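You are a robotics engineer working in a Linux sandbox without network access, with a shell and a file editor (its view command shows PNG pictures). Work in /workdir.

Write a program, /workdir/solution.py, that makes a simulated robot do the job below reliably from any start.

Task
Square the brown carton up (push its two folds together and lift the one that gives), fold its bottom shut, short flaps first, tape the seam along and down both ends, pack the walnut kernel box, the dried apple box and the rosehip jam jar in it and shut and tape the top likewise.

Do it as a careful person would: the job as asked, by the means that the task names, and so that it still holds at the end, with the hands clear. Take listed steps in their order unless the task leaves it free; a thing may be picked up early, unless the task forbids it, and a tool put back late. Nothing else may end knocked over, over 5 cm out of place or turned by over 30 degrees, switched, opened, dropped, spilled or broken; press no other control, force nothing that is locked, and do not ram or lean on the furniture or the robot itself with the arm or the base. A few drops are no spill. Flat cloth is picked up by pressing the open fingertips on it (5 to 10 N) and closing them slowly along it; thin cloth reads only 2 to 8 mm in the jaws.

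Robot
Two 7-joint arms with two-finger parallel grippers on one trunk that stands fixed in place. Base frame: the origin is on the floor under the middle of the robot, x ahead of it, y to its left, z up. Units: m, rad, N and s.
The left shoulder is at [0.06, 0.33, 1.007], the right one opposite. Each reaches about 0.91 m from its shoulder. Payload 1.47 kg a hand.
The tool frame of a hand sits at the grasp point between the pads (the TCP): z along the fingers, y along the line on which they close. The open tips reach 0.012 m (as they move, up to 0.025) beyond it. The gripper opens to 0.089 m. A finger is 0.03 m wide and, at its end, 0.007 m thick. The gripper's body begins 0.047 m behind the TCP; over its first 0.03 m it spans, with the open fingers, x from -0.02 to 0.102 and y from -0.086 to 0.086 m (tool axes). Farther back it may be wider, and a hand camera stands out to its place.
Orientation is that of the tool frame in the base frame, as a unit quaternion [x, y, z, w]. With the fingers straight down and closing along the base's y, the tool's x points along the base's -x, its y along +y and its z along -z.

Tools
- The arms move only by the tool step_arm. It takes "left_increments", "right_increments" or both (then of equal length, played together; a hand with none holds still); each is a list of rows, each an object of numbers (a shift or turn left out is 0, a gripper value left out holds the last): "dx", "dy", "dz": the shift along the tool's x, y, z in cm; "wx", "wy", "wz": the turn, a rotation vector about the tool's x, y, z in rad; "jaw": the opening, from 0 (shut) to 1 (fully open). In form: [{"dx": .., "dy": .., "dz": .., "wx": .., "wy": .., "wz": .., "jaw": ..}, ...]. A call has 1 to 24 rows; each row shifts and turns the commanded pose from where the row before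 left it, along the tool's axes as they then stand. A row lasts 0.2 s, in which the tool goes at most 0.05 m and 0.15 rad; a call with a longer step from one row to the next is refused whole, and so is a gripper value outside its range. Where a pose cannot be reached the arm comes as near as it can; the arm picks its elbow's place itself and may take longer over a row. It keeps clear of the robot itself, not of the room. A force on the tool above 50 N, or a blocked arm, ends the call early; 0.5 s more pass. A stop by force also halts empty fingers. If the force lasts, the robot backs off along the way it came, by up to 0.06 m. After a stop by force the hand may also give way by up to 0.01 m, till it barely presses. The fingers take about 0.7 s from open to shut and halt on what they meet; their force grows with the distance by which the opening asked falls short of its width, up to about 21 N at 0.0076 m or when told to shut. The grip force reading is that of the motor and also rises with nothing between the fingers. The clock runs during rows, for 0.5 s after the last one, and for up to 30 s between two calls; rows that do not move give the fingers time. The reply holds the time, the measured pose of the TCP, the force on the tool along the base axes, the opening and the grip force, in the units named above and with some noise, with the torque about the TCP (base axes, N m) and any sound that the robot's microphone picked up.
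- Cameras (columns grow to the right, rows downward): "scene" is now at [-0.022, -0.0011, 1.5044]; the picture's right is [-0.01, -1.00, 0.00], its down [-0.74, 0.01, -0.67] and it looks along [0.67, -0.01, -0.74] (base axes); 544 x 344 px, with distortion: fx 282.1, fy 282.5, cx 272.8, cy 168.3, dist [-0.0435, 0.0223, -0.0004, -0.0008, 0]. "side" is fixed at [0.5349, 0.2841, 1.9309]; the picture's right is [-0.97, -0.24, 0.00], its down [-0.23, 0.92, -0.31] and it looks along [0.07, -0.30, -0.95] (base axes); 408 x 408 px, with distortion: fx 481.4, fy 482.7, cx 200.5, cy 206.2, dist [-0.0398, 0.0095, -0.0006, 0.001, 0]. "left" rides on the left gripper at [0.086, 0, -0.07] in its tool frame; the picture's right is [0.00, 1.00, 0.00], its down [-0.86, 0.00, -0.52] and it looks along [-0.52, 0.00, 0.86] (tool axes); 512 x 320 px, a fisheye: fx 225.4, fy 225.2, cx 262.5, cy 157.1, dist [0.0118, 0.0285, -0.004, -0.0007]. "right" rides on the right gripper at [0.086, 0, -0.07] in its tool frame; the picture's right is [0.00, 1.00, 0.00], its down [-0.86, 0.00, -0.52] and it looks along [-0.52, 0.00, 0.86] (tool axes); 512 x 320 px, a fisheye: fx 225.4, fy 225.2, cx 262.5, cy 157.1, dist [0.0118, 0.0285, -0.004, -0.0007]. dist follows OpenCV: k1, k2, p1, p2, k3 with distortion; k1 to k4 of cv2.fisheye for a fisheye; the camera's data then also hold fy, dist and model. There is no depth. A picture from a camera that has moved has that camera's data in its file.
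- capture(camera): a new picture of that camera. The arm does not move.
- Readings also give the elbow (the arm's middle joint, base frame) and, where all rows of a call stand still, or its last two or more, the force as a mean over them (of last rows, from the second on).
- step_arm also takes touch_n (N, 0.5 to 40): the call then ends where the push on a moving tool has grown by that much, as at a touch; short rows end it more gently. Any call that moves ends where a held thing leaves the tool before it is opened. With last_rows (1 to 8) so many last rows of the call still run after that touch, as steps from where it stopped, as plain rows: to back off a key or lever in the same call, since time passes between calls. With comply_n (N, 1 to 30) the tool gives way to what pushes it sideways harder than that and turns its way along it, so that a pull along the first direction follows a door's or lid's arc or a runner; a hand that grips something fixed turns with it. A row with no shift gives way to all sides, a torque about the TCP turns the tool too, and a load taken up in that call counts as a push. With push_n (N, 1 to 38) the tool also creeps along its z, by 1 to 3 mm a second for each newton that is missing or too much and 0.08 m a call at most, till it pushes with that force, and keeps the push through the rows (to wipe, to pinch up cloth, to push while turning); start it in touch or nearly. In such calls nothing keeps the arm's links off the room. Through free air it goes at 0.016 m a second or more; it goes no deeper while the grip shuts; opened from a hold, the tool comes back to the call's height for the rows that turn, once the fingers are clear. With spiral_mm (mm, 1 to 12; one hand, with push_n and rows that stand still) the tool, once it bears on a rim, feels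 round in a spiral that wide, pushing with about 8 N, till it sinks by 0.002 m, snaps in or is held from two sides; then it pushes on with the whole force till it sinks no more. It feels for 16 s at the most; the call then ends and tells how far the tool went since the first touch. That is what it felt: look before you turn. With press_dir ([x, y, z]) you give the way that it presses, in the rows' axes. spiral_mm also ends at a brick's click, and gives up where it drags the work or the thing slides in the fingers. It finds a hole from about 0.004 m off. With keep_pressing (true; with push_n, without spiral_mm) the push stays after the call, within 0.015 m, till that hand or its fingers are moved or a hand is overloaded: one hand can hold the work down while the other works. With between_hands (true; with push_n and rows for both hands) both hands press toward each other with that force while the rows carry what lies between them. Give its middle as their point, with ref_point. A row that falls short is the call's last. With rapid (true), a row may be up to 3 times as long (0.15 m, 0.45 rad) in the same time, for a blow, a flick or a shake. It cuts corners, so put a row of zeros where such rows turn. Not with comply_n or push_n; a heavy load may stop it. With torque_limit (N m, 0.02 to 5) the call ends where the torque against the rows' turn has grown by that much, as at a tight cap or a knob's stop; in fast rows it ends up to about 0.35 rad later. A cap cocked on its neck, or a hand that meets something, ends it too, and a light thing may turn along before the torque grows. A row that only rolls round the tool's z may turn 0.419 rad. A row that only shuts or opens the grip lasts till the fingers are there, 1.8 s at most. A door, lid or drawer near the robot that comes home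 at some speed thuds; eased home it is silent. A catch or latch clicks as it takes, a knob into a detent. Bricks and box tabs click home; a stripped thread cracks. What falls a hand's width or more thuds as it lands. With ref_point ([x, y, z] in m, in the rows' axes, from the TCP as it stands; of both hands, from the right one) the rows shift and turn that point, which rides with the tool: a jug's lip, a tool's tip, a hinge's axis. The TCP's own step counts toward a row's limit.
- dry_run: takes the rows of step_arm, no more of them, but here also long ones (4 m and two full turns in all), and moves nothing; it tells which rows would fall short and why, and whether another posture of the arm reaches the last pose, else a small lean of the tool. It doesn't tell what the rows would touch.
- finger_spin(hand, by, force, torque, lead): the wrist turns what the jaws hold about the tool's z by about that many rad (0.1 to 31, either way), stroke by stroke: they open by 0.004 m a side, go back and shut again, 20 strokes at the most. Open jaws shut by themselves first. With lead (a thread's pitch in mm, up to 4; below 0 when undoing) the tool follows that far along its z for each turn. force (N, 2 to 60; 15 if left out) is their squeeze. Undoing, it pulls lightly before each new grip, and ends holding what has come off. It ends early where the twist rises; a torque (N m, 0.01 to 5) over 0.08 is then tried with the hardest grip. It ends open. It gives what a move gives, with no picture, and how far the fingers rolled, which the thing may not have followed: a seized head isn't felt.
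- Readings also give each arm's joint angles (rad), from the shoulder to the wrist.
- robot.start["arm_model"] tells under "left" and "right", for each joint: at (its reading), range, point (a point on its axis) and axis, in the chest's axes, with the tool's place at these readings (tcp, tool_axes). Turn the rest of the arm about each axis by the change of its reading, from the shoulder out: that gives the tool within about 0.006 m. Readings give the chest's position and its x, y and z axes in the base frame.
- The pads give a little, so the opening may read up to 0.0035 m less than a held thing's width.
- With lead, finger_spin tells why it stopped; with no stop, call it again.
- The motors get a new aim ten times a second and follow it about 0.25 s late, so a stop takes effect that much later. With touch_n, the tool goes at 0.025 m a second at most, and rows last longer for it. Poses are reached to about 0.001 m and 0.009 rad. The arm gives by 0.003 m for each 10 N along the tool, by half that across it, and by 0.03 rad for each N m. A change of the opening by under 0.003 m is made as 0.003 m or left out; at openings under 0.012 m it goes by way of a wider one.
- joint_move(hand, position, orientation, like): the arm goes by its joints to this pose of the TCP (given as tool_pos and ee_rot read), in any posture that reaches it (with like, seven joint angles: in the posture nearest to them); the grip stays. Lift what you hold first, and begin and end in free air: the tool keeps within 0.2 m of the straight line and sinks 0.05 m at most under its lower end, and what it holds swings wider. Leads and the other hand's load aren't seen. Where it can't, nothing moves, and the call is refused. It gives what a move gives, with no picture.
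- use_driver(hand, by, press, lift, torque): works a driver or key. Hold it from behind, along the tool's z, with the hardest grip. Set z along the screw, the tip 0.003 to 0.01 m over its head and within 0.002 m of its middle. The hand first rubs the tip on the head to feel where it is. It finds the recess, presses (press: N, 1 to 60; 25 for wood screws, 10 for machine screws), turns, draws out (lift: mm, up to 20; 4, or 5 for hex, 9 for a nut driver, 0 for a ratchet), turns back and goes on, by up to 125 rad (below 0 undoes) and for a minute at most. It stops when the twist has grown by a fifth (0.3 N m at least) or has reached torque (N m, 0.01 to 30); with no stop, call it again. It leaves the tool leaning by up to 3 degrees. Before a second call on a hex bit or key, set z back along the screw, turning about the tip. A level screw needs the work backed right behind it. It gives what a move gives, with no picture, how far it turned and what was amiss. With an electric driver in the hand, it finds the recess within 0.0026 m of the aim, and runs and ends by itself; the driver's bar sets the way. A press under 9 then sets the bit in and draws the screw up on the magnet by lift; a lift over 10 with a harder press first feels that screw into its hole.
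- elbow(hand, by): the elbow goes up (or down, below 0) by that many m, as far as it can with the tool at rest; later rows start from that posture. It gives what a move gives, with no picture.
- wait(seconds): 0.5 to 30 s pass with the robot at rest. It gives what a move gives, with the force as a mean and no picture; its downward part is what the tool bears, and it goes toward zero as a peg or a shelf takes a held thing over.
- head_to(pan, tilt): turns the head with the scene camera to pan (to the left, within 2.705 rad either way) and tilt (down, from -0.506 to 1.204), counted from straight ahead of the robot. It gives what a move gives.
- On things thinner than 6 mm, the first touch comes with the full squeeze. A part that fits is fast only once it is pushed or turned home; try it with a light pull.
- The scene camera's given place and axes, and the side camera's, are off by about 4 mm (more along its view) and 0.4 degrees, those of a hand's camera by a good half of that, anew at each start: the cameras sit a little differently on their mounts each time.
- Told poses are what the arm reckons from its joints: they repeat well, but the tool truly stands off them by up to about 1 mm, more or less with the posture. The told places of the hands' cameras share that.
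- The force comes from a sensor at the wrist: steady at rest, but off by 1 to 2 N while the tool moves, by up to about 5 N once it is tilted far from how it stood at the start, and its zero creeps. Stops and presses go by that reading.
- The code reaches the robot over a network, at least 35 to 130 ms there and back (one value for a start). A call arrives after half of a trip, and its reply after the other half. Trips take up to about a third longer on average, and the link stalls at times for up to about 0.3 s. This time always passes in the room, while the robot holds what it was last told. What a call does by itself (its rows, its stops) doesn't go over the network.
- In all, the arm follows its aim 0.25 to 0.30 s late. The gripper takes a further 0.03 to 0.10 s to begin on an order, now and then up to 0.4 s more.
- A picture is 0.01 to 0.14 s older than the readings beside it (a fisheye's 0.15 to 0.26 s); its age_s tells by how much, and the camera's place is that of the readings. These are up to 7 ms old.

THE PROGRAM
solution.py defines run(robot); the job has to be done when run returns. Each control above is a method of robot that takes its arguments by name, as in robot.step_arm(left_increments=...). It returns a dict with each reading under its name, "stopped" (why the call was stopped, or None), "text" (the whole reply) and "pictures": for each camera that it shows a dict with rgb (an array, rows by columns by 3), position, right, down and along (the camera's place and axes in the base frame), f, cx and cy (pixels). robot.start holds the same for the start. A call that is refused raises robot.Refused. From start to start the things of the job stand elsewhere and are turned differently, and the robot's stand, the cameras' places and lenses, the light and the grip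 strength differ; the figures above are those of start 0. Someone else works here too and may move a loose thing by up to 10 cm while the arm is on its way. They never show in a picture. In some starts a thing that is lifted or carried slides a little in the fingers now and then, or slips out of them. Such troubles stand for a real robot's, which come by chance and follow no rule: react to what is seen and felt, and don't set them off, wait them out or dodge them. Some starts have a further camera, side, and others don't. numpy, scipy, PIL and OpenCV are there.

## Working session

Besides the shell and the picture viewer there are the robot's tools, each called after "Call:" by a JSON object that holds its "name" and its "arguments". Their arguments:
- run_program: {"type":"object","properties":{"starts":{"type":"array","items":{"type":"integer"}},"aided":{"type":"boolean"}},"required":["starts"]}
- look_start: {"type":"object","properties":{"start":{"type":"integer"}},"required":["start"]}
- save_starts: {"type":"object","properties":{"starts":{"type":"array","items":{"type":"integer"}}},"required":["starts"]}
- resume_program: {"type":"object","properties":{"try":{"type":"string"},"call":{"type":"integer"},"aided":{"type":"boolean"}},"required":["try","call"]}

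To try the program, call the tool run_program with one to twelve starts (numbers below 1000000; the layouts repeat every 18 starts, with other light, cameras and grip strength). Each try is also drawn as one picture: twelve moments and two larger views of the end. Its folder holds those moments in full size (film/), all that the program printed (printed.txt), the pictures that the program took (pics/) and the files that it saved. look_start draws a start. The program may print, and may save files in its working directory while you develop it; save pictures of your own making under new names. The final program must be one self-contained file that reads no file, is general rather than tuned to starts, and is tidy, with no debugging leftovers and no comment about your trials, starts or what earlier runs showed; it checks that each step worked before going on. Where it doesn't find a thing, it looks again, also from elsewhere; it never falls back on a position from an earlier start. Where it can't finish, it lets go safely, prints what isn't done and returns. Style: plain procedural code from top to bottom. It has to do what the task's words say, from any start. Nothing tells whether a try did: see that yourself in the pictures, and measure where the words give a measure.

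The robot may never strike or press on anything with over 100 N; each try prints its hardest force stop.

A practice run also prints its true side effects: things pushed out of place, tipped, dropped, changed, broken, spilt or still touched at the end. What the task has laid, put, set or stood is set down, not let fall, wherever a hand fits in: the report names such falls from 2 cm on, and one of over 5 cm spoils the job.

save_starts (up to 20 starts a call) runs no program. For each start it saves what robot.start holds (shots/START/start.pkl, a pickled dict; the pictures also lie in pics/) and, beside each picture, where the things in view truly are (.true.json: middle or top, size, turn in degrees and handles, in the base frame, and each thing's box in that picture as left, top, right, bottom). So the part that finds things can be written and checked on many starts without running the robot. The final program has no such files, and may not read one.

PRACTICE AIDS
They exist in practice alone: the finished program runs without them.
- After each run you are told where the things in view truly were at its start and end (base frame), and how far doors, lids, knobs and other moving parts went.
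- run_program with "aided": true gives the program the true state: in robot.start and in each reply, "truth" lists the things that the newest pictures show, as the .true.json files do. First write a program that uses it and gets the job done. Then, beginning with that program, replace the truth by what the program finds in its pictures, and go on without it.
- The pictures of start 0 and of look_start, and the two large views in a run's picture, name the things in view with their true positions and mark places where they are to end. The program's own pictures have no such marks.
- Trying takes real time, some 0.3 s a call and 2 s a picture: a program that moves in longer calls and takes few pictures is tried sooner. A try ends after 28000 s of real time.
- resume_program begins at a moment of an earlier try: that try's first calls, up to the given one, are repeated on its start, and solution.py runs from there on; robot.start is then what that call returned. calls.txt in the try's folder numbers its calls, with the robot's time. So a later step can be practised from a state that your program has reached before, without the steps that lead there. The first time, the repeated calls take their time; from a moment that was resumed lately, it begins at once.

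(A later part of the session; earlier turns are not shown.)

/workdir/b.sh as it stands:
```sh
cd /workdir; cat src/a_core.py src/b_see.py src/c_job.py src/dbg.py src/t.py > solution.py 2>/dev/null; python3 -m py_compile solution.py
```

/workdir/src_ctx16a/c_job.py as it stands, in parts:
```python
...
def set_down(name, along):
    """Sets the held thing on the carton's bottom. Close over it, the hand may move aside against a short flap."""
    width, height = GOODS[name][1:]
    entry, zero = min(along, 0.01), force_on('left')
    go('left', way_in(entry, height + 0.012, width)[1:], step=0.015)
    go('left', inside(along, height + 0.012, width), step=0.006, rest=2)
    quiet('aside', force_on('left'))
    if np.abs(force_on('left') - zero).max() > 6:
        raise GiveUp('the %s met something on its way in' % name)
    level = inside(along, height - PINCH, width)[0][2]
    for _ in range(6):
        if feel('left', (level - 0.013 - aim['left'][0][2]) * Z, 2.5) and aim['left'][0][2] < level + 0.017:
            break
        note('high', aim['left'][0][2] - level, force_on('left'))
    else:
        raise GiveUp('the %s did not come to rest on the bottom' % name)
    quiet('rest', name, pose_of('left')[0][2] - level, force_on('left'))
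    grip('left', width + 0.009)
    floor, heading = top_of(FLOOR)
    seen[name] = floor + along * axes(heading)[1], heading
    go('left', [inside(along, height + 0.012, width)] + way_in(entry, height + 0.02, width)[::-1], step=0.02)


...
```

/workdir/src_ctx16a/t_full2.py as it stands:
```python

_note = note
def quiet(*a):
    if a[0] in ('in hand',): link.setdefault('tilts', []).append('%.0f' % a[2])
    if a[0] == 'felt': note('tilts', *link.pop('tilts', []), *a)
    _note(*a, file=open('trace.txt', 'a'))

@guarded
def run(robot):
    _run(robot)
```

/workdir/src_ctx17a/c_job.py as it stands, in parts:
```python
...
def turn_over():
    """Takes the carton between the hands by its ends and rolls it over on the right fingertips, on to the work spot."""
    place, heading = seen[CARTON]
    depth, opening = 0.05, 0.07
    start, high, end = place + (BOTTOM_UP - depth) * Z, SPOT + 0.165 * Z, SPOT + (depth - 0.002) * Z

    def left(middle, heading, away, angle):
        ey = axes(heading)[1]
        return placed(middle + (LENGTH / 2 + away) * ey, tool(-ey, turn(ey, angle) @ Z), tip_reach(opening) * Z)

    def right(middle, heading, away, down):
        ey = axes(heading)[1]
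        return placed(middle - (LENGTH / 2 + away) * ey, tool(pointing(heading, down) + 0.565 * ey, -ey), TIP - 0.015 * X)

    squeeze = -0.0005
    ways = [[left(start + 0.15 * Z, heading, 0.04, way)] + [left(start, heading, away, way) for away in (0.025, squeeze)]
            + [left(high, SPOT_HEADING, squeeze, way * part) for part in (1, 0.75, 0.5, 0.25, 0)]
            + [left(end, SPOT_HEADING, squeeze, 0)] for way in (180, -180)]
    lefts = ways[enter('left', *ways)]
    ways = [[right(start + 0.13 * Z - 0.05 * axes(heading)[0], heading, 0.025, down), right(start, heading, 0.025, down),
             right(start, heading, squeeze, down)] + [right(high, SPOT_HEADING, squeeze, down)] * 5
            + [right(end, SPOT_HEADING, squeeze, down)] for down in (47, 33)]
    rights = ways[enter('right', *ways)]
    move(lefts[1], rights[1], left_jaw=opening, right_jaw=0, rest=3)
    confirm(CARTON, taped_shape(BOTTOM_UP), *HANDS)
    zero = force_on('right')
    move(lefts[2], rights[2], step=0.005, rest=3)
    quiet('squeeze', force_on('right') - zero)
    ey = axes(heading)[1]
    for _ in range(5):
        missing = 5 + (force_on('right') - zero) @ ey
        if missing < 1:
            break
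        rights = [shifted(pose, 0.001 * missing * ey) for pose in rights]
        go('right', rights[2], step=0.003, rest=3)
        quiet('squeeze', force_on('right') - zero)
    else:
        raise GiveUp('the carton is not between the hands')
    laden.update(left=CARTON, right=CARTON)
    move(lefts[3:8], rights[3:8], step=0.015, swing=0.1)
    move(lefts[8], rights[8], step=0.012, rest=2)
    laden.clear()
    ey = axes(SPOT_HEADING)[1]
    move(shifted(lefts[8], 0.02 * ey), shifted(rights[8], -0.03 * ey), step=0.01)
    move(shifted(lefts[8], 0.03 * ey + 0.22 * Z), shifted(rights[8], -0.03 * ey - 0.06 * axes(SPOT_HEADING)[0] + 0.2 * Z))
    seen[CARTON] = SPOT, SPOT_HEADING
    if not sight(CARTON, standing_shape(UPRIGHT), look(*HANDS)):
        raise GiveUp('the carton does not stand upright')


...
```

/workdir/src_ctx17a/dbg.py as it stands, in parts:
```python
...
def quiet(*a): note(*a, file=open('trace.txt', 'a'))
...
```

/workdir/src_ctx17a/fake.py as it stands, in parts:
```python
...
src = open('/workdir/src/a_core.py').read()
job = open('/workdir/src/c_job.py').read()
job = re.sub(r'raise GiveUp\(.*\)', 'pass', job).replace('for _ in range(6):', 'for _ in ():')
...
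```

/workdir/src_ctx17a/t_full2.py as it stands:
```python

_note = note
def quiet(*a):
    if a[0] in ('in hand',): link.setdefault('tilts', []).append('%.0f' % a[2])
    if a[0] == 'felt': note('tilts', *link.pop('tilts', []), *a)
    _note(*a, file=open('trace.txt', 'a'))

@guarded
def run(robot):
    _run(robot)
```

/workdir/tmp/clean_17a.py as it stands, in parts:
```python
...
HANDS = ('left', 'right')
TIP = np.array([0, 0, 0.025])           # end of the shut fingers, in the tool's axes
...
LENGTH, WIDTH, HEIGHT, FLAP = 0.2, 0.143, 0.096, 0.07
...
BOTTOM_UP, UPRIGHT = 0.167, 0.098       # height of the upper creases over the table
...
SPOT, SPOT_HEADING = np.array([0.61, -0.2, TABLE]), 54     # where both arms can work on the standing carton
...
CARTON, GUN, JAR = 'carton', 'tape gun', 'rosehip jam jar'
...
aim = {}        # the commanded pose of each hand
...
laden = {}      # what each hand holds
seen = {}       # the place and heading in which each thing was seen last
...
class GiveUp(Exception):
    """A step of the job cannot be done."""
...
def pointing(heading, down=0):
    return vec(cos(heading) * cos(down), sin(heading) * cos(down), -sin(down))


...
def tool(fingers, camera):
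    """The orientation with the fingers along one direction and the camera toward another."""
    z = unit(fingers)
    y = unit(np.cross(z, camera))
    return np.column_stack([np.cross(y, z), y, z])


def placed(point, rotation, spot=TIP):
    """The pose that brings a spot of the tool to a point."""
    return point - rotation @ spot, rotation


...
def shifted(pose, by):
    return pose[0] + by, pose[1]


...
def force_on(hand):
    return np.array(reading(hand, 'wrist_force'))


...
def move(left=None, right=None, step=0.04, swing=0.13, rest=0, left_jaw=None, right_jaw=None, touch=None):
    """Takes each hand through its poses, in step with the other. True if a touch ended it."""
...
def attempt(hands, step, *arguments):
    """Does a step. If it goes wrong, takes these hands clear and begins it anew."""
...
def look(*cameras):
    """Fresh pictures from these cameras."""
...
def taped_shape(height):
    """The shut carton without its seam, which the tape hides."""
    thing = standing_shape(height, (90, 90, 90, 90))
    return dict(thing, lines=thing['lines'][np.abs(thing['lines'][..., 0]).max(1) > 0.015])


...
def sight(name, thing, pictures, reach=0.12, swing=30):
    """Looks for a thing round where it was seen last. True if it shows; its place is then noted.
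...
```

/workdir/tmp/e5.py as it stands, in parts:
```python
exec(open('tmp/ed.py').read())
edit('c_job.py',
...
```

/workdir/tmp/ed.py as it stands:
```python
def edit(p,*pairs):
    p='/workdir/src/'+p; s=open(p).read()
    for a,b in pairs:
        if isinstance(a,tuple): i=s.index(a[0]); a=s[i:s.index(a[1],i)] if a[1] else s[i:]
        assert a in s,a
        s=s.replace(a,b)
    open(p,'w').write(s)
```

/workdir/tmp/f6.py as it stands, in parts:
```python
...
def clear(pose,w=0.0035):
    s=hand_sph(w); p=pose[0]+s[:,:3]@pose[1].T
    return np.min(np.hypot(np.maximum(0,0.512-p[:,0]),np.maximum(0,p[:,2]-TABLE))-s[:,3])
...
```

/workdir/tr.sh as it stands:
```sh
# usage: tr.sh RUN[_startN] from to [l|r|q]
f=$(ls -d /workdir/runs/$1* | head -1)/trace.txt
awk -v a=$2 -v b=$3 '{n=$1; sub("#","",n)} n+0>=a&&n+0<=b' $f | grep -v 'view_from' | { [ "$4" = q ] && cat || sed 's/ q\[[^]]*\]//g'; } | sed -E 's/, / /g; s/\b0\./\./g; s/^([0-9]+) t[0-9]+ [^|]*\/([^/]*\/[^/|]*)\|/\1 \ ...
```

Call:
{"name": "resume_program", "arguments": {"try": "137_start136", "call": 210, "aided": true}}

```text
start 136: the program ran to its end; ended at 396 s after 12 calls; force stops 0; side effects: parcel right is still touched; parcel left is still touched; picture: runs/141_start136/film.png
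truly, at the start (base frame, m): walnut kernel box middle [0.664, 0.128, 0.769], turned -82.0 degrees; brown carton inside top [0.627, -0.187, 0.813], turned -110.0 degrees; dried apple box middle [0.57, 0.114, 0.767], turned -76.0 degrees; rosehip jam jar middle [0.755, 0.141, 0.781], turned -72.0 degrees; produce board middle [0.661, 0.127, 0.744], turned -82.0 degrees; brown carton back bottom flap middle [0.541, -0.305, 0.751], turned to 0.0 degrees (shut 90.0, open 0.0); brown carton right bottom flap middle [0.535, -0.334, 0.744], turned to -0.0 degrees (shut 90.0, open 0.0); brown carton left bottom flap middle [0.602, -0.146, 0.748], turned to 0.0 degrees (shut 90.0, open 0.0); brown carton front bottom flap middle [0.588, -0.173, 0.742], turned to 0.0 degrees (shut 90.0, open 0.0); brown carton back wall middle [0.62, -0.333, 0.751], turned to 178.0 degrees (shut 90.0, open 0.0); brown carton left wall middle [0.677, -0.172, 0.748], turned to 2.0 degrees (shut 90.0, open 0.0)
truly, at the end (base frame, m): brown carton middle [0.567, -0.259, 0.902], turned -35.0 degrees; walnut kernel box middle [0.664, 0.128, 0.769], turned -82.0 degrees; brown carton inside top [0.608, -0.201, 0.944], turned -35.0 degrees; dried apple box middle [0.57, 0.114, 0.767], turned -76.0 degrees; rosehip jam jar middle [0.755, 0.141, 0.781], turned -72.0 degrees; brown carton left wall middle [0.528, -0.143, 0.901], turned to 87.6 degrees (shut 90.0, open 0.0); brown carton right wall middle [0.694, -0.262, 0.903], turned to 87.6 degrees (shut 90.0, open 0.0); brown carton left bottom flap middle [0.556, -0.165, 0.945], turned to 89.9 degrees (shut 90.0, open 0.0); brown carton right bottom flap middle [0.665, -0.239, 0.947], turned to 89.9 degrees (shut 90.0, open 0.0); brown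 carton left top flap middle [0.529, -0.144, 0.821], turned to 0.0 degrees (shut 90.0, open 0.0); brown carton right top flap middle [0.694, -0.263, 0.823], turned to -0.0 degrees (shut 90.0, open 0.0); brown carton front bottom flap middle [0.587, -0.23, 0.95], turned to 90.2 degrees (shut 90.0, open 0.0); brown carton back bottom flap middle [0.634, -0.174, 0.95], turned to 90.2 degrees (shut 90.0, open 0.0); brown carton back wall middle [0.655, -0.146, 0.902], turned to 92.4 degrees (shut 90.0, open 0.0); brown carton back top flap middle [0.655, -0.147, 0.818], turned to 1.0 degrees (shut 90.0, open 0.0); brown carton front top flap middle [0.568, -0.26, 0.818], turned to 0.8 degrees (shut 90.0, open 0.0)
truly, parts that move: brown carton back bottom flap turns from 90 (shut) to 0 (open) degrees: 0 at the start, 0 to 90.2 on the way, 90.2 at the end; brown carton right bottom flap turns from 90 (shut) to 0 (open) degrees: -0 at the start, -0 to 89.9 on the way, 89.9 at the end; brown carton left bottom flap turns from 90 (shut) to 0 (open) degrees: 0 at the start, 0 to 89.9 on the way, 89.9 at the end; brown carton front bottom flap turns from 90 (shut) to 0 (open) degrees: 0 at the start, 0 to 90.2 on the way, 90.2 at the end; brown carton back wall turns from 90 (shut) to 0 (open) degrees: 178 at the start, 92.4 to 178 on the way, 92.4 at the end; brown carton left wall turns from 90 (shut) to 0 (open) degrees: 2 at the start, 2 to 87.6 on the way, 87.6 at the end; brown carton right wall turns from 90 (shut) to 0 (open) degrees: 87.6 at the start, 87.6 to 87.6 on the way, 87.6 at the end; brown carton left top flap turns from 90 (shut) to 0 (open) degrees: 0 at the start, 0 to 0 on the way, 0 at the end
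#1 start F [-6.1 2.8 0.400] [6.8 0.500 2.2] Lz 0.857 w 0.0713 2.5 [-0.110 -0.110 -0.260] [[0.528 -0.143 0.859] [0.694 -0.262 0.861]] -36.0 None
#3 up F [-5.8 2.6 -1.000] [6.4 0.200 1.5] Lz 0.865 w 0.0713 2.7 [-0.0900 -0.110 -0.260] [[0.528 -0.143 0.867] [0.693 -0.261 0.869]] -36.0 None
#5 up F [-5.6 2.7 -1.000] [6.0 0.400 1.6] Lz 0.874 w 0.0713 2.9 [-0.110 -0.140 -0.140] [[0.528 -0.143 0.876] [0.694 -0.261 0.878]] -35.0 None
#7 up F [-5.4 2.1 -0.800] [5.8 0.900 1.7] Lz 0.883 w 0.0707 2.2 [-0.0700 -0.0800 -0.190] [[0.528 -0.142 0.885] [0.694 -0.261 0.887]] -36.0 None
#8 !!  step_arm stopped in row 1 (left hand): the held thing left the tool; the commanded pose is now the measured one F [-1.000 0.0000 -1.000] [1.000 3.0 2.0]
#10 up F [-1.9 0.400 -0.800] [2.4 2.3 1.5] Lz 0.893 w 0.0705 0.900 [-0.0500 -0.0500 -0.0400] [[0.528 -0.143 0.891] [0.694 -0.262 0.895]] -36.0 None
#12 up F [-1.7 0.700 -1.200] [2.6 2.4 1.7] Lz 0.902 w 0.0705 0.800 [-0.0900 -0.100 -0.0300] [[0.528 -0.143 0.901] [0.694 -0.262 0.903]] -35.0 None
#12 DONE
```

```bash
cd /workdir && cat > tmp/e17.py <<'EOF'
exec(open('tmp/ed.py').read())
edit('c_job.py',
("""    squeeze = -0.0005
    ways = [[left(start + 0.15 * Z, heading, 0.04, way)] + [left(start, heading, away, way) for away in (0.025, squeeze)]
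            + [left(high, SPOT_HEADING, squeeze, way * part) for part in (1, 0.75, 0.5, 0.25, 0)]
            + [left(end, SPOT_HEADING, squeeze, 0)] for way in (180, -180)]
""","""    ways = [[left(start + 0.15 * Z, heading, 0.04, way)] + [left(start, heading, away, way) for away in (0.025, 0)]
            + [left(high, SPOT_HEADING, 0, way * part) for part in (1, 0.75, 0.5, 0.25, 0)]
            + [left(end, SPOT_HEADING, 0, 0)] for way in (180, -180)]
"""),
("""             right(start, heading, squeeze, down)] + [right(high, SPOT_HEADING, squeeze, down)] * 5
            + [right(end, SPOT_HEADING, squeeze, down)] for down in (47, 33)]
""","""             right(start, heading, 0, down)] + [right(high, SPOT_HEADING, 0, down)] * 5
            + [right(end, SPOT_HEADING, 0, down)] for down in (47, 33)]
"""),
("""    for _ in range(5):
        missing = 5 + (force_on('right') - zero) @ ey
        if missing < 1:
            break
""","""    for _ in range(6):
        missing = 5 + (force_on('right') - zero) @ ey
        if abs(missing) < 1:
            break
"""),
("""    laden.update(left=CARTON, right=CARTON)
    move(lefts[3:8], rights[3:8], step=0.015, swing=0.1)
    move(lefts[8], rights[8], step=0.012, rest=2)
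    laden.clear()
""","""    try:
        move(lefts[3:8], rights[3:8], step=0.015, swing=0.1, rest=3)
    except GiveUp:
        move(*[shifted(aim[hand], (end - aim['left'][0]) * Z) for hand in HANDS], step=0.003, touch=2)
        raise
    quiet('rolled', (zero - force_on('right')) @ ey)
    if (zero - force_on('right')) @ ey < 1.5:
        raise GiveUp('the carton slipped from between the hands')
    move(lefts[8], rights[8], step=0.012, rest=2)
"""))
EOF
grep -n "squeeze" src/c_job.py | sed -n '8,30p' | cut -c1-150; python3 tmp/e17.py; sed -n '/^def turn_over/,/^# ---/p' src/c_job.py | tail -42; grep -h "squeeze \[" runs/1[0-3]*_start*/trace.txt | cut -d' ' -f3- | tr '\n' ' ' | cut -c1-900
```

```text
615:    ways = [[left(start + 0.15 * Z, heading, 0.04, way)] + [left(start, heading, away, way) for away in (0.025, squeeze)]
616:            + [left(high, SPOT_HEADING, squeeze, way * part) for part in (1, 0.75, 0.5, 0.25, 0)]
617:            + [left(end, SPOT_HEADING, squeeze, 0)] for way in (180, -180)]
620:             right(start, heading, squeeze, down)] + [right(high, SPOT_HEADING, squeeze, down)] * 5
621:            + [right(end, SPOT_HEADING, squeeze, down)] for down in (47, 33)]
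627:    quiet('squeeze', force_on('right') - zero)
635:        quiet('squeeze', force_on('right') - zero)

    ways = [[left(start + 0.15 * Z, heading, 0.04, way)] + [left(start, heading, away, way) for away in (0.025, 0)]
            + [left(high, SPOT_HEADING, 0, way * part) for part in (1, 0.75, 0.5, 0.25, 0)]
            + [left(end, SPOT_HEADING, 0, 0)] for way in (180, -180)]
    lefts = ways[enter('left', *ways)]
    ways = [[right(start + 0.13 * Z - 0.05 * axes(heading)[0], heading, 0.025, down), right(start, heading, 0.025, down),
             right(start, heading, 0, down)] + [right(high, SPOT_HEADING, 0, down)] * 5
            + [right(end, SPOT_HEADING, 0, down)] for down in (47, 33)]
    rights = ways[enter('right', *ways)]
    move(lefts[1], rights[1], left_jaw=opening, right_jaw=0, rest=3)
    confirm(CARTON, taped_shape(BOTTOM_UP), *HANDS)
    zero = force_on('right')
    move(lefts[2], rights[2], step=0.005, rest=3)
    quiet('squeeze', force_on('right') - zero)
    ey = axes(heading)[1]
    for _ in range(6):
        missing = 5 + (force_on('right') - zero) @ ey
        if abs(missing) < 1:
            break
        rights = [shifted(pose, 0.001 * missing * ey) for pose in rights]
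        go('right', rights[2], step=0.003, rest=3)
        quiet('squeeze', force_on('right') - zero)
    else:
        raise GiveUp('the carton is not between the hands')
    try:
        move(lefts[3:8], rights[3:8], step=0.015, swing=0.1, rest=3)
    except GiveUp:
        move(*[shifted(aim[hand], (end - aim['left'][0]) * Z) for hand in HANDS], step=0.003, touch=2)
        raise
    quiet('rolled', (zero - force_on('right')) @ ey)
    if (zero - force_on('right')) @ ey < 1.5:
        raise GiveUp('the carton slipped from between the hands')
    move(lefts[8], rights[8], step=0.012, rest=2)
    ey = axes(SPOT_HEADING)[1]
    move(shifted(lefts[8], 0.02 * ey), shifted(rights[8], -0.03 * ey), step=0.01)
    move(shifted(lefts[8], 0.03 * ey + 0.22 * Z), shifted(rights[8], -0.03 * ey - 0.06 * axes(SPOT_HEADING)[0] + 0.2 * Z))
    seen[CARTON] = SPOT, SPOT_HEADING
    if not sight(CARTON, standing_shape(UPRIGHT), look(*HANDS)):
        raise GiveUp('the carton does not stand upright')


# ---------------------------------------------------------------- packing
[6.0 -3.0 0.300] [5.2 -3.3 0.200] [6.7 -3.3 -0.200] [5.9 -3.4 0.200] [6.4 -2.6 0.300] [6.7 -3.3 -0.300] 
```

```bash
cd /workdir && cat > src/t.py <<'EOF'
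@guarded
def run(robot):
    import inspect
    seen[CARTON] = SPOT, SPOT_HEADING
    sight(CARTON, taped_shape(BOTTOM_UP), look(*HANDS), 0.03)
    exec(inspect.getsource(turn_over).replace('missing = 5 ', 'missing = 8.2 '), globals())
    attempt(HANDS, turn_over)
EOF
sh b.sh
```

```text
(no output)
```

Call:
{"name": "resume_program", "arguments": {"try": "137_start136", "call": 197, "aided": true}}

```text
start 136: the program ran to its end; ended at 411 s after 24 calls; force stops 0; side effects: none; picture: runs/142_start136/film.png
truly, at the start (base frame, m): walnut kernel box middle [0.664, 0.128, 0.769], turned -82.0 degrees; brown carton inside top [0.627, -0.187, 0.813], turned -110.0 degrees; dried apple box middle [0.57, 0.114, 0.767], turned -76.0 degrees; rosehip jam jar middle [0.755, 0.141, 0.781], turned -72.0 degrees; produce board middle [0.661, 0.127, 0.744], turned -82.0 degrees; brown carton back bottom flap middle [0.541, -0.305, 0.751], turned to 0.0 degrees (shut 90.0, open 0.0); brown carton right bottom flap middle [0.535, -0.334, 0.744], turned to -0.0 degrees (shut 90.0, open 0.0); brown carton left bottom flap middle [0.602, -0.146, 0.748], turned to 0.0 degrees (shut 90.0, open 0.0); brown carton front bottom flap middle [0.588, -0.173, 0.742], turned to 0.0 degrees (shut 90.0, open 0.0); brown carton back wall middle [0.62, -0.333, 0.751], turned to 178.0 degrees (shut 90.0, open 0.0); brown carton left wall middle [0.677, -0.172, 0.748], turned to 2.0 degrees (shut 90.0, open 0.0)
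truly, at the end (base frame, m): brown carton middle [0.655, -0.141, 0.79], turned -39.0 degrees; walnut kernel box middle [0.664, 0.128, 0.769], turned -82.0 degrees; dried apple box middle [0.57, 0.114, 0.767], turned -76.0 degrees; rosehip jam jar middle [0.755, 0.141, 0.781], turned -72.0 degrees; brown carton left top flap middle [0.532, -0.135, 0.87], turned to 0.0 degrees (shut 90.0, open 0.0); brown carton right top flap middle [0.692, -0.262, 0.87], turned to -0.0 degrees (shut 90.0, open 0.0); brown carton back top flap middle [0.57, -0.256, 0.874], turned to 0.9 degrees (shut 90.0, open 0.0); brown carton front top flap middle [0.654, -0.141, 0.874], turned to 0.8 degrees (shut 90.0, open 0.0); brown carton right wall middle [0.692, -0.262, 0.79], turned to 87.6 degrees (shut 90.0, open 0.0); brown carton left wall middle [0.532, -0.135, 0.79], turned to 87.6 degrees (shut 90.0, open 0.0); brown carton back wall middle [0.57, -0.256, 0.79], turned to 92.4 degrees (shut 90.0, open 0.0); brown carton right bottom flap middle [0.663, -0.241, 0.746], turned to 89.8 degrees (shut 90.0, open 0.0); brown carton left bottom flap middle [0.561, -0.156, 0.746], turned to 89.8 degrees (shut 90.0, open 0.0); brown carton back bottom flap middle [0.592, -0.228, 0.742], turned to 90.1 degrees (shut 90.0, open 0.0); brown carton front bottom flap middle [0.632, -0.168, 0.742], turned to 90.1 degrees (shut 90.0, open 0.0); blue tape gun middle [0.716, -0.554, 0.769], turned -14.0 degrees
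truly, parts that move: brown carton back bottom flap turns from 90 (shut) to 0 (open) degrees: 0 at the start, 0 to 90.2 on the way, 90.1 at the end; brown carton right bottom flap turns from 90 (shut) to 0 (open) degrees: -0 at the start, -0 to 89.9 on the way, 89.8 at the end; brown carton left bottom flap turns from 90 (shut) to 0 (open) degrees: 0 at the start, 0 to 89.9 on the way, 89.8 at the end; brown carton front bottom flap turns from 90 (shut) to 0 (open) degrees: 0 at the start, 0 to 90.2 on the way, 90.1 at the end; brown carton back wall turns from 90 (shut) to 0 (open) degrees: 178 at the start, 92.4 to 178 on the way, 92.4 at the end; brown carton left wall turns from 90 (shut) to 0 (open) degrees: 2 at the start, 2 to 87.6 on the way, 87.6 at the end; brown carton right wall turns from 90 (shut) to 0 (open) degrees: 87.6 at the start, 87.6 to 87.6 on the way, 87.6 at the end; brown carton left top flap turns from 90 (shut) to 0 (open) degrees: 0 at the start, 0 to 0 on the way, 0 at the end
#19 !! attempt:475 step_arm stopped in row 3 (left hand): the held thing left the tool; the commanded pose is now the measured one F [0.0000 -0.0000 -1.000] [1.000 4.0 2.0]
#24 DONE
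```

```bash
cd /workdir && sh tr.sh 142_start136 13 30 | cut -c1-170
```

```text
#13 see confirm carton (.609 -.200 57) q0.43 moved 4 err -1 1 2.5 bb=90 fb=90 lb=90 lw=88 rb=90
14 t391 attempt:475 | [.516 -.126 .857] F[-5.1 2.7 .4] w0.0707 | [.707 -.287 .866] F[5.6 .7 2.4] w0.0000
#14 squeeze [5.0 -2.8 -.100]
15 t393 attempt:475 | [.515 -.126 .857] F[-5.9 3.1 .4] w0.0713 | [.707 -.287 .866] F[6.9 -.2 2.4] w0.0000
#15 squeeze [6.3 -3.7 -.100]
16 t398 attempt:475 | [.511 -.131 .904] F[-6.7 4.0 -.7] w0.0716 | [.705 -.288 .913] F[7.1 -1.2 1.4] w0.0000
17 t402 attempt:475 | [.512 -.13 .904] F[-6.6 4.2 -.6] w0.0713 | [.705 -.288 .914] F[7.1 -1.2 1.8] w0.0000
#17 rolled 8.0
18 t405 attempt:475 | [.512 -.13 .789] F[-5.8 3.9 3.9] w0.0713 | [.706 -.288 .799] F[6.3 -1.3 4.4] w0.0000
19 t406 attempt:475 | [.505 -.123 .788] F[.2 -.2 -.7] w0.0699 | [.717 -.293 .796] F[.7 3.5 2.4] w0.0000
20 t407 attempt:475 | [.499 -.119 .788] F[.4 -.8 -.6] w0.0699 | [.726 -.3 .796] F[.4 3.7 2.3] w0.0000
21 t409 attempt:475 | [.489 -.113 1.008] F[.1 -.4 -.9] w0.0699 | [.69 -.348 .995] F[.4 3.7 1.9] w0.0000
22 look:1969/look:561 | [.49 -.113 1.008] F[.1 -.7 -.8] w0.0699 | [.69 -.348 .996] F[.7 3.3 2.3] w0.0000
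#24 see  carton (.610 -.197 53) q0.28 moved 3 err -0 3 1.9 bb=90 fb=90 lb=90 lw=88 rb=90
```

```bash
cd /workdir && cat > src/t.py <<'EOF'
@guarded
def run(robot):
    import inspect
    seen[CARTON] = SPOT, SPOT_HEADING
    sight(CARTON, taped_shape(BOTTOM_UP), look(*HANDS), 0.03)
    exec(inspect.getsource(turn_over).replace('missing = 5 ', 'missing = 8.2 ').replace('    try:\n', '    rights[5:] = [shifted(p, -0.0035 * ey) for p in rights[5:]]\n    try:\n'), globals())
    attempt(HANDS, turn_over)
EOF
sh b.sh
```

```text
(no output)
```

Call:
{"name": "resume_program", "arguments": {"try": "137_start136", "call": 197, "aided": true}}

```text
start 136: the program ran to its end; ended at 413 s after 25 calls; force stops 0; side effects: none; picture: runs/143_start136/film.png
truly, at the start (base frame, m): walnut kernel box middle [0.664, 0.128, 0.769], turned -82.0 degrees; brown carton inside top [0.627, -0.187, 0.813], turned -110.0 degrees; dried apple box middle [0.57, 0.114, 0.767], turned -76.0 degrees; rosehip jam jar middle [0.755, 0.141, 0.781], turned -72.0 degrees; produce board middle [0.661, 0.127, 0.744], turned -82.0 degrees; brown carton back bottom flap middle [0.541, -0.305, 0.751], turned to 0.0 degrees (shut 90.0, open 0.0); brown carton right bottom flap middle [0.535, -0.334, 0.744], turned to -0.0 degrees (shut 90.0, open 0.0); brown carton left bottom flap middle [0.602, -0.146, 0.748], turned to 0.0 degrees (shut 90.0, open 0.0); brown carton front bottom flap middle [0.588, -0.173, 0.742], turned to 0.0 degrees (shut 90.0, open 0.0); brown carton back wall middle [0.62, -0.333, 0.751], turned to 178.0 degrees (shut 90.0, open 0.0); brown carton left wall middle [0.677, -0.172, 0.748], turned to 2.0 degrees (shut 90.0, open 0.0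)
truly, at the end (base frame, m): brown carton middle [0.656, -0.141, 0.79], turned -39.0 degrees; walnut kernel box middle [0.664, 0.128, 0.769], turned -82.0 degrees; dried apple box middle [0.57, 0.114, 0.767], turned -76.0 degrees; rosehip jam jar middle [0.755, 0.141, 0.781], turned -72.0 degrees; brown carton left top flap middle [0.534, -0.135, 0.87], turned to 0.0 degrees (shut 90.0, open 0.0); brown carton right top flap middle [0.693, -0.262, 0.87], turned to -0.0 degrees (shut 90.0, open 0.0); brown carton back top flap middle [0.571, -0.256, 0.874], turned to 1.1 degrees (shut 90.0, open 0.0); brown carton front top flap middle [0.656, -0.141, 0.874], turned to 0.8 degrees (shut 90.0, open 0.0); brown carton right wall middle [0.693, -0.262, 0.79], turned to 87.6 degrees (shut 90.0, open 0.0); brown carton left wall middle [0.534, -0.135, 0.79], turned to 87.6 degrees (shut 90.0, open 0.0); brown carton back wall middle [0.57, -0.256, 0.79], turned to 92.4 degrees (shut 90.0, open 0.0); brown carton right bottom flap middle [0.664, -0.241, 0.746], turned to 89.8 degrees (shut 90.0, open 0.0); brown carton left bottom flap middle [0.562, -0.156, 0.746], turned to 89.8 degrees (shut 90.0, open 0.0); brown carton back bottom flap middle [0.593, -0.229, 0.742], turned to 90.1 degrees (shut 90.0, open 0.0); brown carton front bottom flap middle [0.634, -0.169, 0.742], turned to 90.1 degrees (shut 90.0, open 0.0); blue tape gun middle [0.716, -0.554, 0.769], turned -14.0 degrees
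truly, parts that move: brown carton back bottom flap turns from 90 (shut) to 0 (open) degrees: 0 at the start, 0 to 90.2 on the way, 90.1 at the end; brown carton right bottom flap turns from 90 (shut) to 0 (open) degrees: -0 at the start, -0 to 89.9 on the way, 89.8 at the end; brown carton left bottom flap turns from 90 (shut) to 0 (open) degrees: 0 at the start, 0 to 89.9 on the way, 89.8 at the end; brown carton front bottom flap turns from 90 (shut) to 0 (open) degrees: 0 at the start, 0 to 90.2 on the way, 90.1 at the end; brown carton back wall turns from 90 (shut) to 0 (open) degrees: 178 at the start, 92.4 to 178 on the way, 92.4 at the end; brown carton left wall turns from 90 (shut) to 0 (open) degrees: 2 at the start, 2 to 87.6 on the way, 87.6 at the end; brown carton right wall turns from 90 (shut) to 0 (open) degrees: 87.6 at the start, 87.6 to 87.6 on the way, 87.6 at the end; brown carton left top flap turns from 90 (shut) to 0 (open) degrees: 0 at the start, 0 to 0 on the way, 0 at the end
#19 !! attempt:475 step_arm stopped in row 12 (left hand): the held thing left the tool; the commanded pose is now the measured one F [-0.0000 -0.0000 -1.000] [1.000 3.0 2.0]
#25 DONE
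```

```bash
cd /workdir && sh tr.sh 143_start136 15 30 | cut -c1-170
```

```text
15 t393 attempt:475 | [.515 -.126 .857] F[-6.0 2.8 .5] w0.0713 | [.706 -.288 .866] F[6.9 .3 2.3] w0.0000
#15 squeeze [6.4 -3.2 -.100]
16 t394 attempt:475 | [.515 -.126 .857] F[-6.7 3.3 .6] w0.0716 | [.706 -.288 .866] F[8.0 -.5 2.5] w0.0000
#16 squeeze [7.5 -4.0 .100]
17 t400 attempt:475 | [.513 -.131 .904] F[-4.9 3.3 -1.1] w0.0707 | [.707 -.288 .913] F[5.7 .0 1.9] w0.0000
18 t403 attempt:475 | [.513 -.13 .904] F[-4.7 3.2 -1.0] w0.0707 | [.707 -.288 .913] F[5.7 .3 1.7] w0.0000
#18 rolled 6.1
19 t406 attempt:475 | [.512 -.13 .788] F[-.4 -.3 -.9] w0.0699 | [.708 -.288 .799] F[1.2 3.3 2.2] w0.0000
20 t407 attempt:475 | [.513 -.131 .788] F[-5.0 2.4 -.1] w0.0707 | [.708 -.288 .799] F[6.5 .8 4.4] w0.0000
21 t409 attempt:475 | [.499 -.12 .789] F[.2 -.6 -.8] w0.0699 | [.728 -.301 .795] F[.5 3.4 2.4] w0.0000
22 t411 attempt:475 | [.49 -.113 1.008] F[.0 -.2 -.7] w0.0699 | [.692 -.35 .996] F[.5 3.6 3.0] w0.0000
23 look:1969/look:561 | [.49 -.113 1.009] F[.2 -.5 -.8] w0.0699 | [.692 -.35 .996] F[.5 3.5 2.6] w0.0000
#25 see  carton (.614 -.197 53) q0.28 moved 5 err 2 1 1.9 bb=90 fb=90 lb=90 lw=88 rb=90
```

```bash
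cd /workdir && python3 - <<'EOF'
exec(open('tmp/ed.py').read())
edit('c_job.py',
("""        return placed(middle - (LENGTH / 2 + away) * ey, tool(pointing(heading, down) + 0.565 * ey, -ey), TIP - 0.015 * X)
""","""        rotation = tool(pointing(heading, down) + 0.565 * ey, -ey)
        return placed(middle - (LENGTH / 2 + 0.001 + away) * ey, rotation, TIP - 0.015 * X)
"""),
('''    """Takes the carton between the hands by its ends and rolls it over on the right fingertips, on to the work spot."""
''','''    """Takes the carton between the hands by its ends and rolls it over on the right fingertips, on to the work spot.

    The squeeze is kept light, as a harder one spreads the open left fingers.
    """
'''))
EOF
cat > src/t.py <<'EOF'
@guarded
def run(robot):
    seen[CARTON] = SPOT, SPOT_HEADING
    sight(CARTON, taped_shape(BOTTOM_UP), look(*HANDS), 0.03)
    attempt(HANDS, turn_over)
EOF
sh b.sh
```

```text
(no output)
```

Call:
{"name": "resume_program", "arguments": {"try": "137_start138", "call": 195, "aided": true}}

```text
start 138: the program ran to its end; ended at 417 s after 23 calls; force stops 0; side effects: none; picture: runs/144_start138/film.png
truly, at the start (base frame, m): walnut kernel box middle [0.711, 0.032, 0.769], turned -99.0 degrees; brown carton inside top [0.612, -0.195, 0.813], turned -94.0 degrees; dried apple box middle [0.617, 0.048, 0.767], turned -94.0 degrees; rosehip jam jar middle [0.802, 0.018, 0.781], turned -89.0 degrees; brown carton back bottom flap middle [0.562, -0.333, 0.751], turned to 0.0 degrees (shut 90.0, open 0.0); produce board middle [0.708, 0.033, 0.744], turned -99.0 degrees; brown carton front bottom flap middle [0.57, -0.193, 0.742], turned to 0.0 degrees (shut 90.0, open 0.0); brown carton left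 bottom flap middle [0.576, -0.163, 0.748], turned to 0.0 degrees (shut 90.0, open 0.0); brown carton back wall middle [0.645, -0.338, 0.751], turned to 178.0 degrees (shut 90.0, open 0.0); brown carton left wall middle [0.656, -0.168, 0.748], turned to 2.0 degrees (shut 90.0, open 0.0)
truly, at the end (base frame, m): brown carton middle [0.654, -0.144, 0.79], turned -38.0 degrees; walnut kernel box middle [0.711, 0.032, 0.769], turned -99.0 degrees; brown carton inside top [0.61, -0.2, 0.748], turned -38.0 degrees; dried apple box middle [0.617, 0.048, 0.767], turned -94.0 degrees; rosehip jam jar middle [0.802, 0.018, 0.781], turned -89.0 degrees; brown carton left top flap middle [0.531, -0.139, 0.87], turned to 0.0 degrees (shut 90.0, open 0.0); brown carton right top flap middle [0.692, -0.264, 0.87], turned to -0.0 degrees (shut 90.0, open 0.0); brown carton back top flap middle [0.57, -0.259, 0.874], turned to 1.1 degrees (shut 90.0, open 0.0); brown carton front top flap middle [0.653, -0.144, 0.874], turned to 0.6 degrees (shut 90.0, open 0.0); brown carton left wall middle [0.531, -0.139, 0.79], turned to 87.8 degrees (shut 90.0, open 0.0); brown carton right wall middle [0.692, -0.264, 0.79], turned to 87.8 degrees (shut 90.0, open 0.0); brown carton back wall middle [0.57, -0.26, 0.79], turned to 92.2 degrees (shut 90.0, open 0.0); brown carton right bottom flap middle [0.663, -0.243, 0.746], turned to 89.8 degrees (shut 90.0, open 0.0); brown carton left bottom flap middle [0.56, -0.16, 0.746], turned to 89.8 degrees (shut 90.0, open 0.0); blue tape gun middle [0.686, -0.517, 0.769], turned -8.0 degrees; brown carton back bottom flap middle [0.592, -0.232, 0.742], turned to 90.1 degrees (shut 90.0, open 0.0)
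truly, parts that move: brown carton back bottom flap turns from 90 (shut) to 0 (open) degrees: 0 at the start, -1.6 to 90.3 on the way, 90.1 at the end; brown carton front bottom flap turns from 90 (shut) to 0 (open) degrees: 0 at the start, -1.5 to 90.3 on the way, 90.2 at the end; brown carton left bottom flap turns from 90 (shut) to 0 (open) degrees: 0 at the start, 0 to 119.9 on the way, 89.8 at the end; brown carton back wall turns from 90 (shut) to 0 (open) degrees: 178 at the start, 45 to 178 on the way, 92.2 at the end; brown carton left wall turns from 90 (shut) to 0 (open) degrees: 2 at the start, 2 to 135 on the way, 87.8 at the end; brown carton back top flap turns from 90 (shut) to 0 (open) degrees: 0 at the start, 0 to 3.3 on the way, 1.1 at the end; brown carton front top flap turns from 90 (shut) to 0 (open) degrees: 0 at the start, -0.2 to 0.8 on the way, 0.6 at the end; brown carton left top flap turns from 90 (shut) to 0 (open) degrees: 0 at the start, 0 to 0 on the way, 0 at the end
#23 DONE
```

```bash
cd /workdir && sh tr.sh 144_start138 13 30 | cut -c1-170
```

```text
#13 see turn_over/confirm carton (.609 -.202 51) q0.44 moved 2 err 2 0 -.8 bb=90 fb=90 lb=90 lw=88 rb=90
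14 t398 attempt:475/turn_over:1582 | [.514 -.132 .856] F[-5.8 2.8 .5] w0.0712 | [.704 -.295 .866] F[5.1 -3.3 -.5] w0.0000
#14 squeeze [5.3 -3.0 .200]
15 t399 attempt:475/turn_over:1590 | [.514 -.132 .856] F[-5.5 2.4 .2] w0.0707 | [.704 -.295 .866] F[4.5 -2.6 -.3] w0.0000
#15 squeeze [4.7 -2.3 .400]
16 t405 attempt:475/turn_over:1595 | [.513 -.13 .904] F[-3.8 2.8 -.9] w0.0707 | [.708 -.288 .914] F[3.1 -3.1 -1.2] w0.0000
17 t408 attempt:475/turn_over:1595 | [.514 -.13 .904] F[-3.6 3.3 -.9] w0.0707 | [.707 -.289 .913] F[2.8 -3.7 -1.0] w0.0000
#17 rolled 4.5
18 t412 attempt:475/turn_over:1602 | [.514 -.13 .788] F[-3.9 2.7 1.2] w0.0705 | [.708 -.288 .798] F[2.7 -3.2 -.7] w0.0000
19 t413 attempt:475/turn_over:1604 | [.499 -.119 .788] F[-.3 .2 -.3] w0.0700 | [.73 -.303 .797] F[-.5 -.6 -.8] w0.0000
20 t415 attempt:475/turn_over:1605 | [.49 -.114 1.008] F[-.4 .4 -.4] w0.0700 | [.694 -.352 .997] F[-.4 -.3 -.8] w0.0000
21 look:1973/look:561 | [.49 -.114 1.008] F[-.4 .3 -.5] w0.0700 | [.694 -.352 .996] F[.0 -.3 -.8] w0.0000
#23 see turn_over carton (.612 -.200 52) q0.25 moved 2 err 1 2 .1 bb=90 lb=90 lw=88 rb=90
```

```bash
cd /workdir && python3 - <<'EOF'
exec(open('tmp/ed.py').read())
edit('c_job.py',
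("(LENGTH / 2 + 0.001 + away) * ey, rotation", "(LENGTH / 2 + 0.003 + away) * ey, rotation"),
("""    for _ in range(6):
        missing = 5 + (force_on('right') - zero) @ ey
""","""    for _ in range(10):
        missing = 5.3 + (force_on('right') - zero) @ ey
"""),
("shifted(pose, 0.001 * missing * ey)", "shifted(pose, 0.0005 * missing * ey)"))
EOF
sh b.sh
```

```text
(no output)
```

Call:
{"name": "resume_program", "arguments": {"try": "137_start138", "call": 195, "aided": true}}

```text
start 138: the program ran to its end; ended at 416 s after 22 calls; force stops 0; side effects: none; picture: runs/145_start138/film.png
truly, at the start (base frame, m): walnut kernel box middle [0.711, 0.032, 0.769], turned -99.0 degrees; brown carton inside top [0.612, -0.195, 0.813], turned -94.0 degrees; dried apple box middle [0.617, 0.048, 0.767], turned -94.0 degrees; rosehip jam jar middle [0.802, 0.018, 0.781], turned -89.0 degrees; brown carton back bottom flap middle [0.562, -0.333, 0.751], turned to 0.0 degrees (shut 90.0, open 0.0); produce board middle [0.708, 0.033, 0.744], turned -99.0 degrees; brown carton front bottom flap middle [0.57, -0.193, 0.742], turned to 0.0 degrees (shut 90.0, open 0.0); brown carton left bottom flap middle [0.576, -0.163, 0.748], turned to 0.0 degrees (shut 90.0, open 0.0); brown carton back wall middle [0.645, -0.338, 0.751], turned to 178.0 degrees (shut 90.0, open 0.0); brown carton left wall middle [0.656, -0.168, 0.748], turned to 2.0 degrees (shut 90.0, open 0.0)
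truly, at the end (base frame, m): brown carton middle [0.654, -0.144, 0.79], turned -38.0 degrees; walnut kernel box middle [0.711, 0.032, 0.769], turned -99.0 degrees; dried apple box middle [0.617, 0.048, 0.767], turned -94.0 degrees; rosehip jam jar middle [0.802, 0.018, 0.781], turned -89.0 degrees; brown carton left top flap middle [0.532, -0.14, 0.87], turned to 0.0 degrees (shut 90.0, open 0.0); brown carton right top flap middle [0.692, -0.265, 0.87], turned to -0.0 degrees (shut 90.0, open 0.0); brown carton back top flap middle [0.57, -0.26, 0.874], turned to 1.1 degrees (shut 90.0, open 0.0); brown carton front top flap middle [0.654, -0.145, 0.874], turned to 0.6 degrees (shut 90.0, open 0.0); brown carton left wall middle [0.532, -0.14, 0.79], turned to 87.8 degrees (shut 90.0, open 0.0); brown carton right wall middle [0.692, -0.265, 0.79], turned to 87.8 degrees (shut 90.0, open 0.0); brown carton back wall middle [0.57, -0.261, 0.79], turned to 92.2 degrees (shut 90.0, open 0.0); brown carton right bottom flap middle [0.663, -0.244, 0.746], turned to 89.9 degrees (shut 90.0, open 0.0); brown carton left bottom flap middle [0.561, -0.161, 0.746], turned to 89.9 degrees (shut 90.0, open 0.0); blue tape gun middle [0.686, -0.517, 0.769], turned -8.0 degrees; brown carton back bottom flap middle [0.592, -0.232, 0.742], turned to 90.2 degrees (shut 90.0, open 0.0); brown carton front bottom flap middle [0.632, -0.172, 0.742], turned to 90.2 degrees (shut 90.0, open 0.0)
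truly, parts that move: brown carton back bottom flap turns from 90 (shut) to 0 (open) degrees: 0 at the start, 0 to 90.3 on the way, 90.2 at the end; brown carton front bottom flap turns from 90 (shut) to 0 (open) degrees: 0 at the start, 0 to 90.3 on the way, 90.2 at the end; brown carton left bottom flap turns from 90 (shut) to 0 (open) degrees: 0 at the start, 0 to 89.9 on the way, 89.9 at the end; brown carton back wall turns from 90 (shut) to 0 (open) degrees: 178 at the start, 92.2 to 178 on the way, 92.2 at the end; brown carton left wall turns from 90 (shut) to 0 (open) degrees: 2 at the start, 2 to 87.8 on the way, 87.8 at the end; brown carton right bottom flap turns from 90 (shut) to 0 (open) degrees: 89.9 at the start, 89.9 to 89.9 on the way, 89.9 at the end; brown carton right wall turns from 90 (shut) to 0 (open) degrees: 87.8 at the start, 87.8 to 87.8 on the way, 87.8 at the end; brown carton left top flap turns from 90 (shut) to 0 (open) degrees: 0 at the start, 0 to 0 on the way, 0 at the end
#22 DONE
```

```bash
cd /workdir && sh tr.sh 145_start138 13 30 | cut -c1-170
```

```text
#13 see turn_over/confirm carton (.609 -.203 51) q0.43 moved 1 err 1 -0 -1.1 bb=90 fb=90 lb=90 lw=88 rb=90
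14 t398 attempt:475/turn_over:1582 | [.514 -.132 .857] F[-4.2 2.1 .2] w0.0707 | [.705 -.296 .866] F[4.0 -2.4 -.8] w0.0000
#14 squeeze [4.3 -1.9 -.400]
15 t404 attempt:475/turn_over:1595 | [.513 -.13 .904] F[-3.0 2.8 -1.1] w0.0705 | [.708 -.288 .913] F[2.4 -2.5 -.8] w0.0000
16 t407 attempt:475/turn_over:1595 | [.514 -.13 .904] F[-2.9 2.8 -1.0] w0.0705 | [.708 -.288 .913] F[2.2 -2.8 -1.1] w0.0000
#16 rolled 3.4
17 t410 attempt:475/turn_over:1602 | [.514 -.131 .788] F[-4.1 2.9 1.4] w0.0705 | [.708 -.289 .798] F[2.4 -3.2 -.1] w0.0000
18 t412 attempt:475/turn_over:1604 | [.499 -.119 .789] F[-.3 .2 -.7] w0.0700 | [.731 -.303 .797] F[-.1 -.3 -1.0] w0.0000
19 t414 attempt:475/turn_over:1605 | [.49 -.113 1.008] F[-.4 .0 -.7] w0.0700 | [.695 -.351 .996] F[-.2 -.3 -1.0] w0.0000
20 look:1973/look:561 | [.49 -.113 1.008] F[-.4 .2 -.9] w0.0700 | [.695 -.352 .996] F[-.5 -.6 -.8] w0.0000
#22 see turn_over carton (.613 -.202 52) q0.24 moved 3 err 1 0 .1 bb=90 fb=90 lb=90 lw=88 rb=90
```

```bash
cd /workdir && python3 - <<'EOF'
exec(open('tmp/ed.py').read())
edit('c_job.py',
("""        missing = 5.3 + (force_on('right') - zero) @ ey
        if abs(missing) < 1:
""","""        missing = 5.1 + (force_on('right') - zero) @ ey
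        if abs(missing) < 0.8:
"""))
EOF
cp src/t_full2.py src/t.py && python3 mk.py && grep -n -E "note\(|quiet\(|truth|pickle" solution.py; python3 -m py_compile solution.py && cp solution.py tmp/clean_17b.py && rm -rf src_ctx17b && cp -r src src_ctx17b && diff tmp/clean_17a.py solution.py | grep -c '^[<>]'
```

```text
1907 lines; longest 125 ; over 130: 0
37
```

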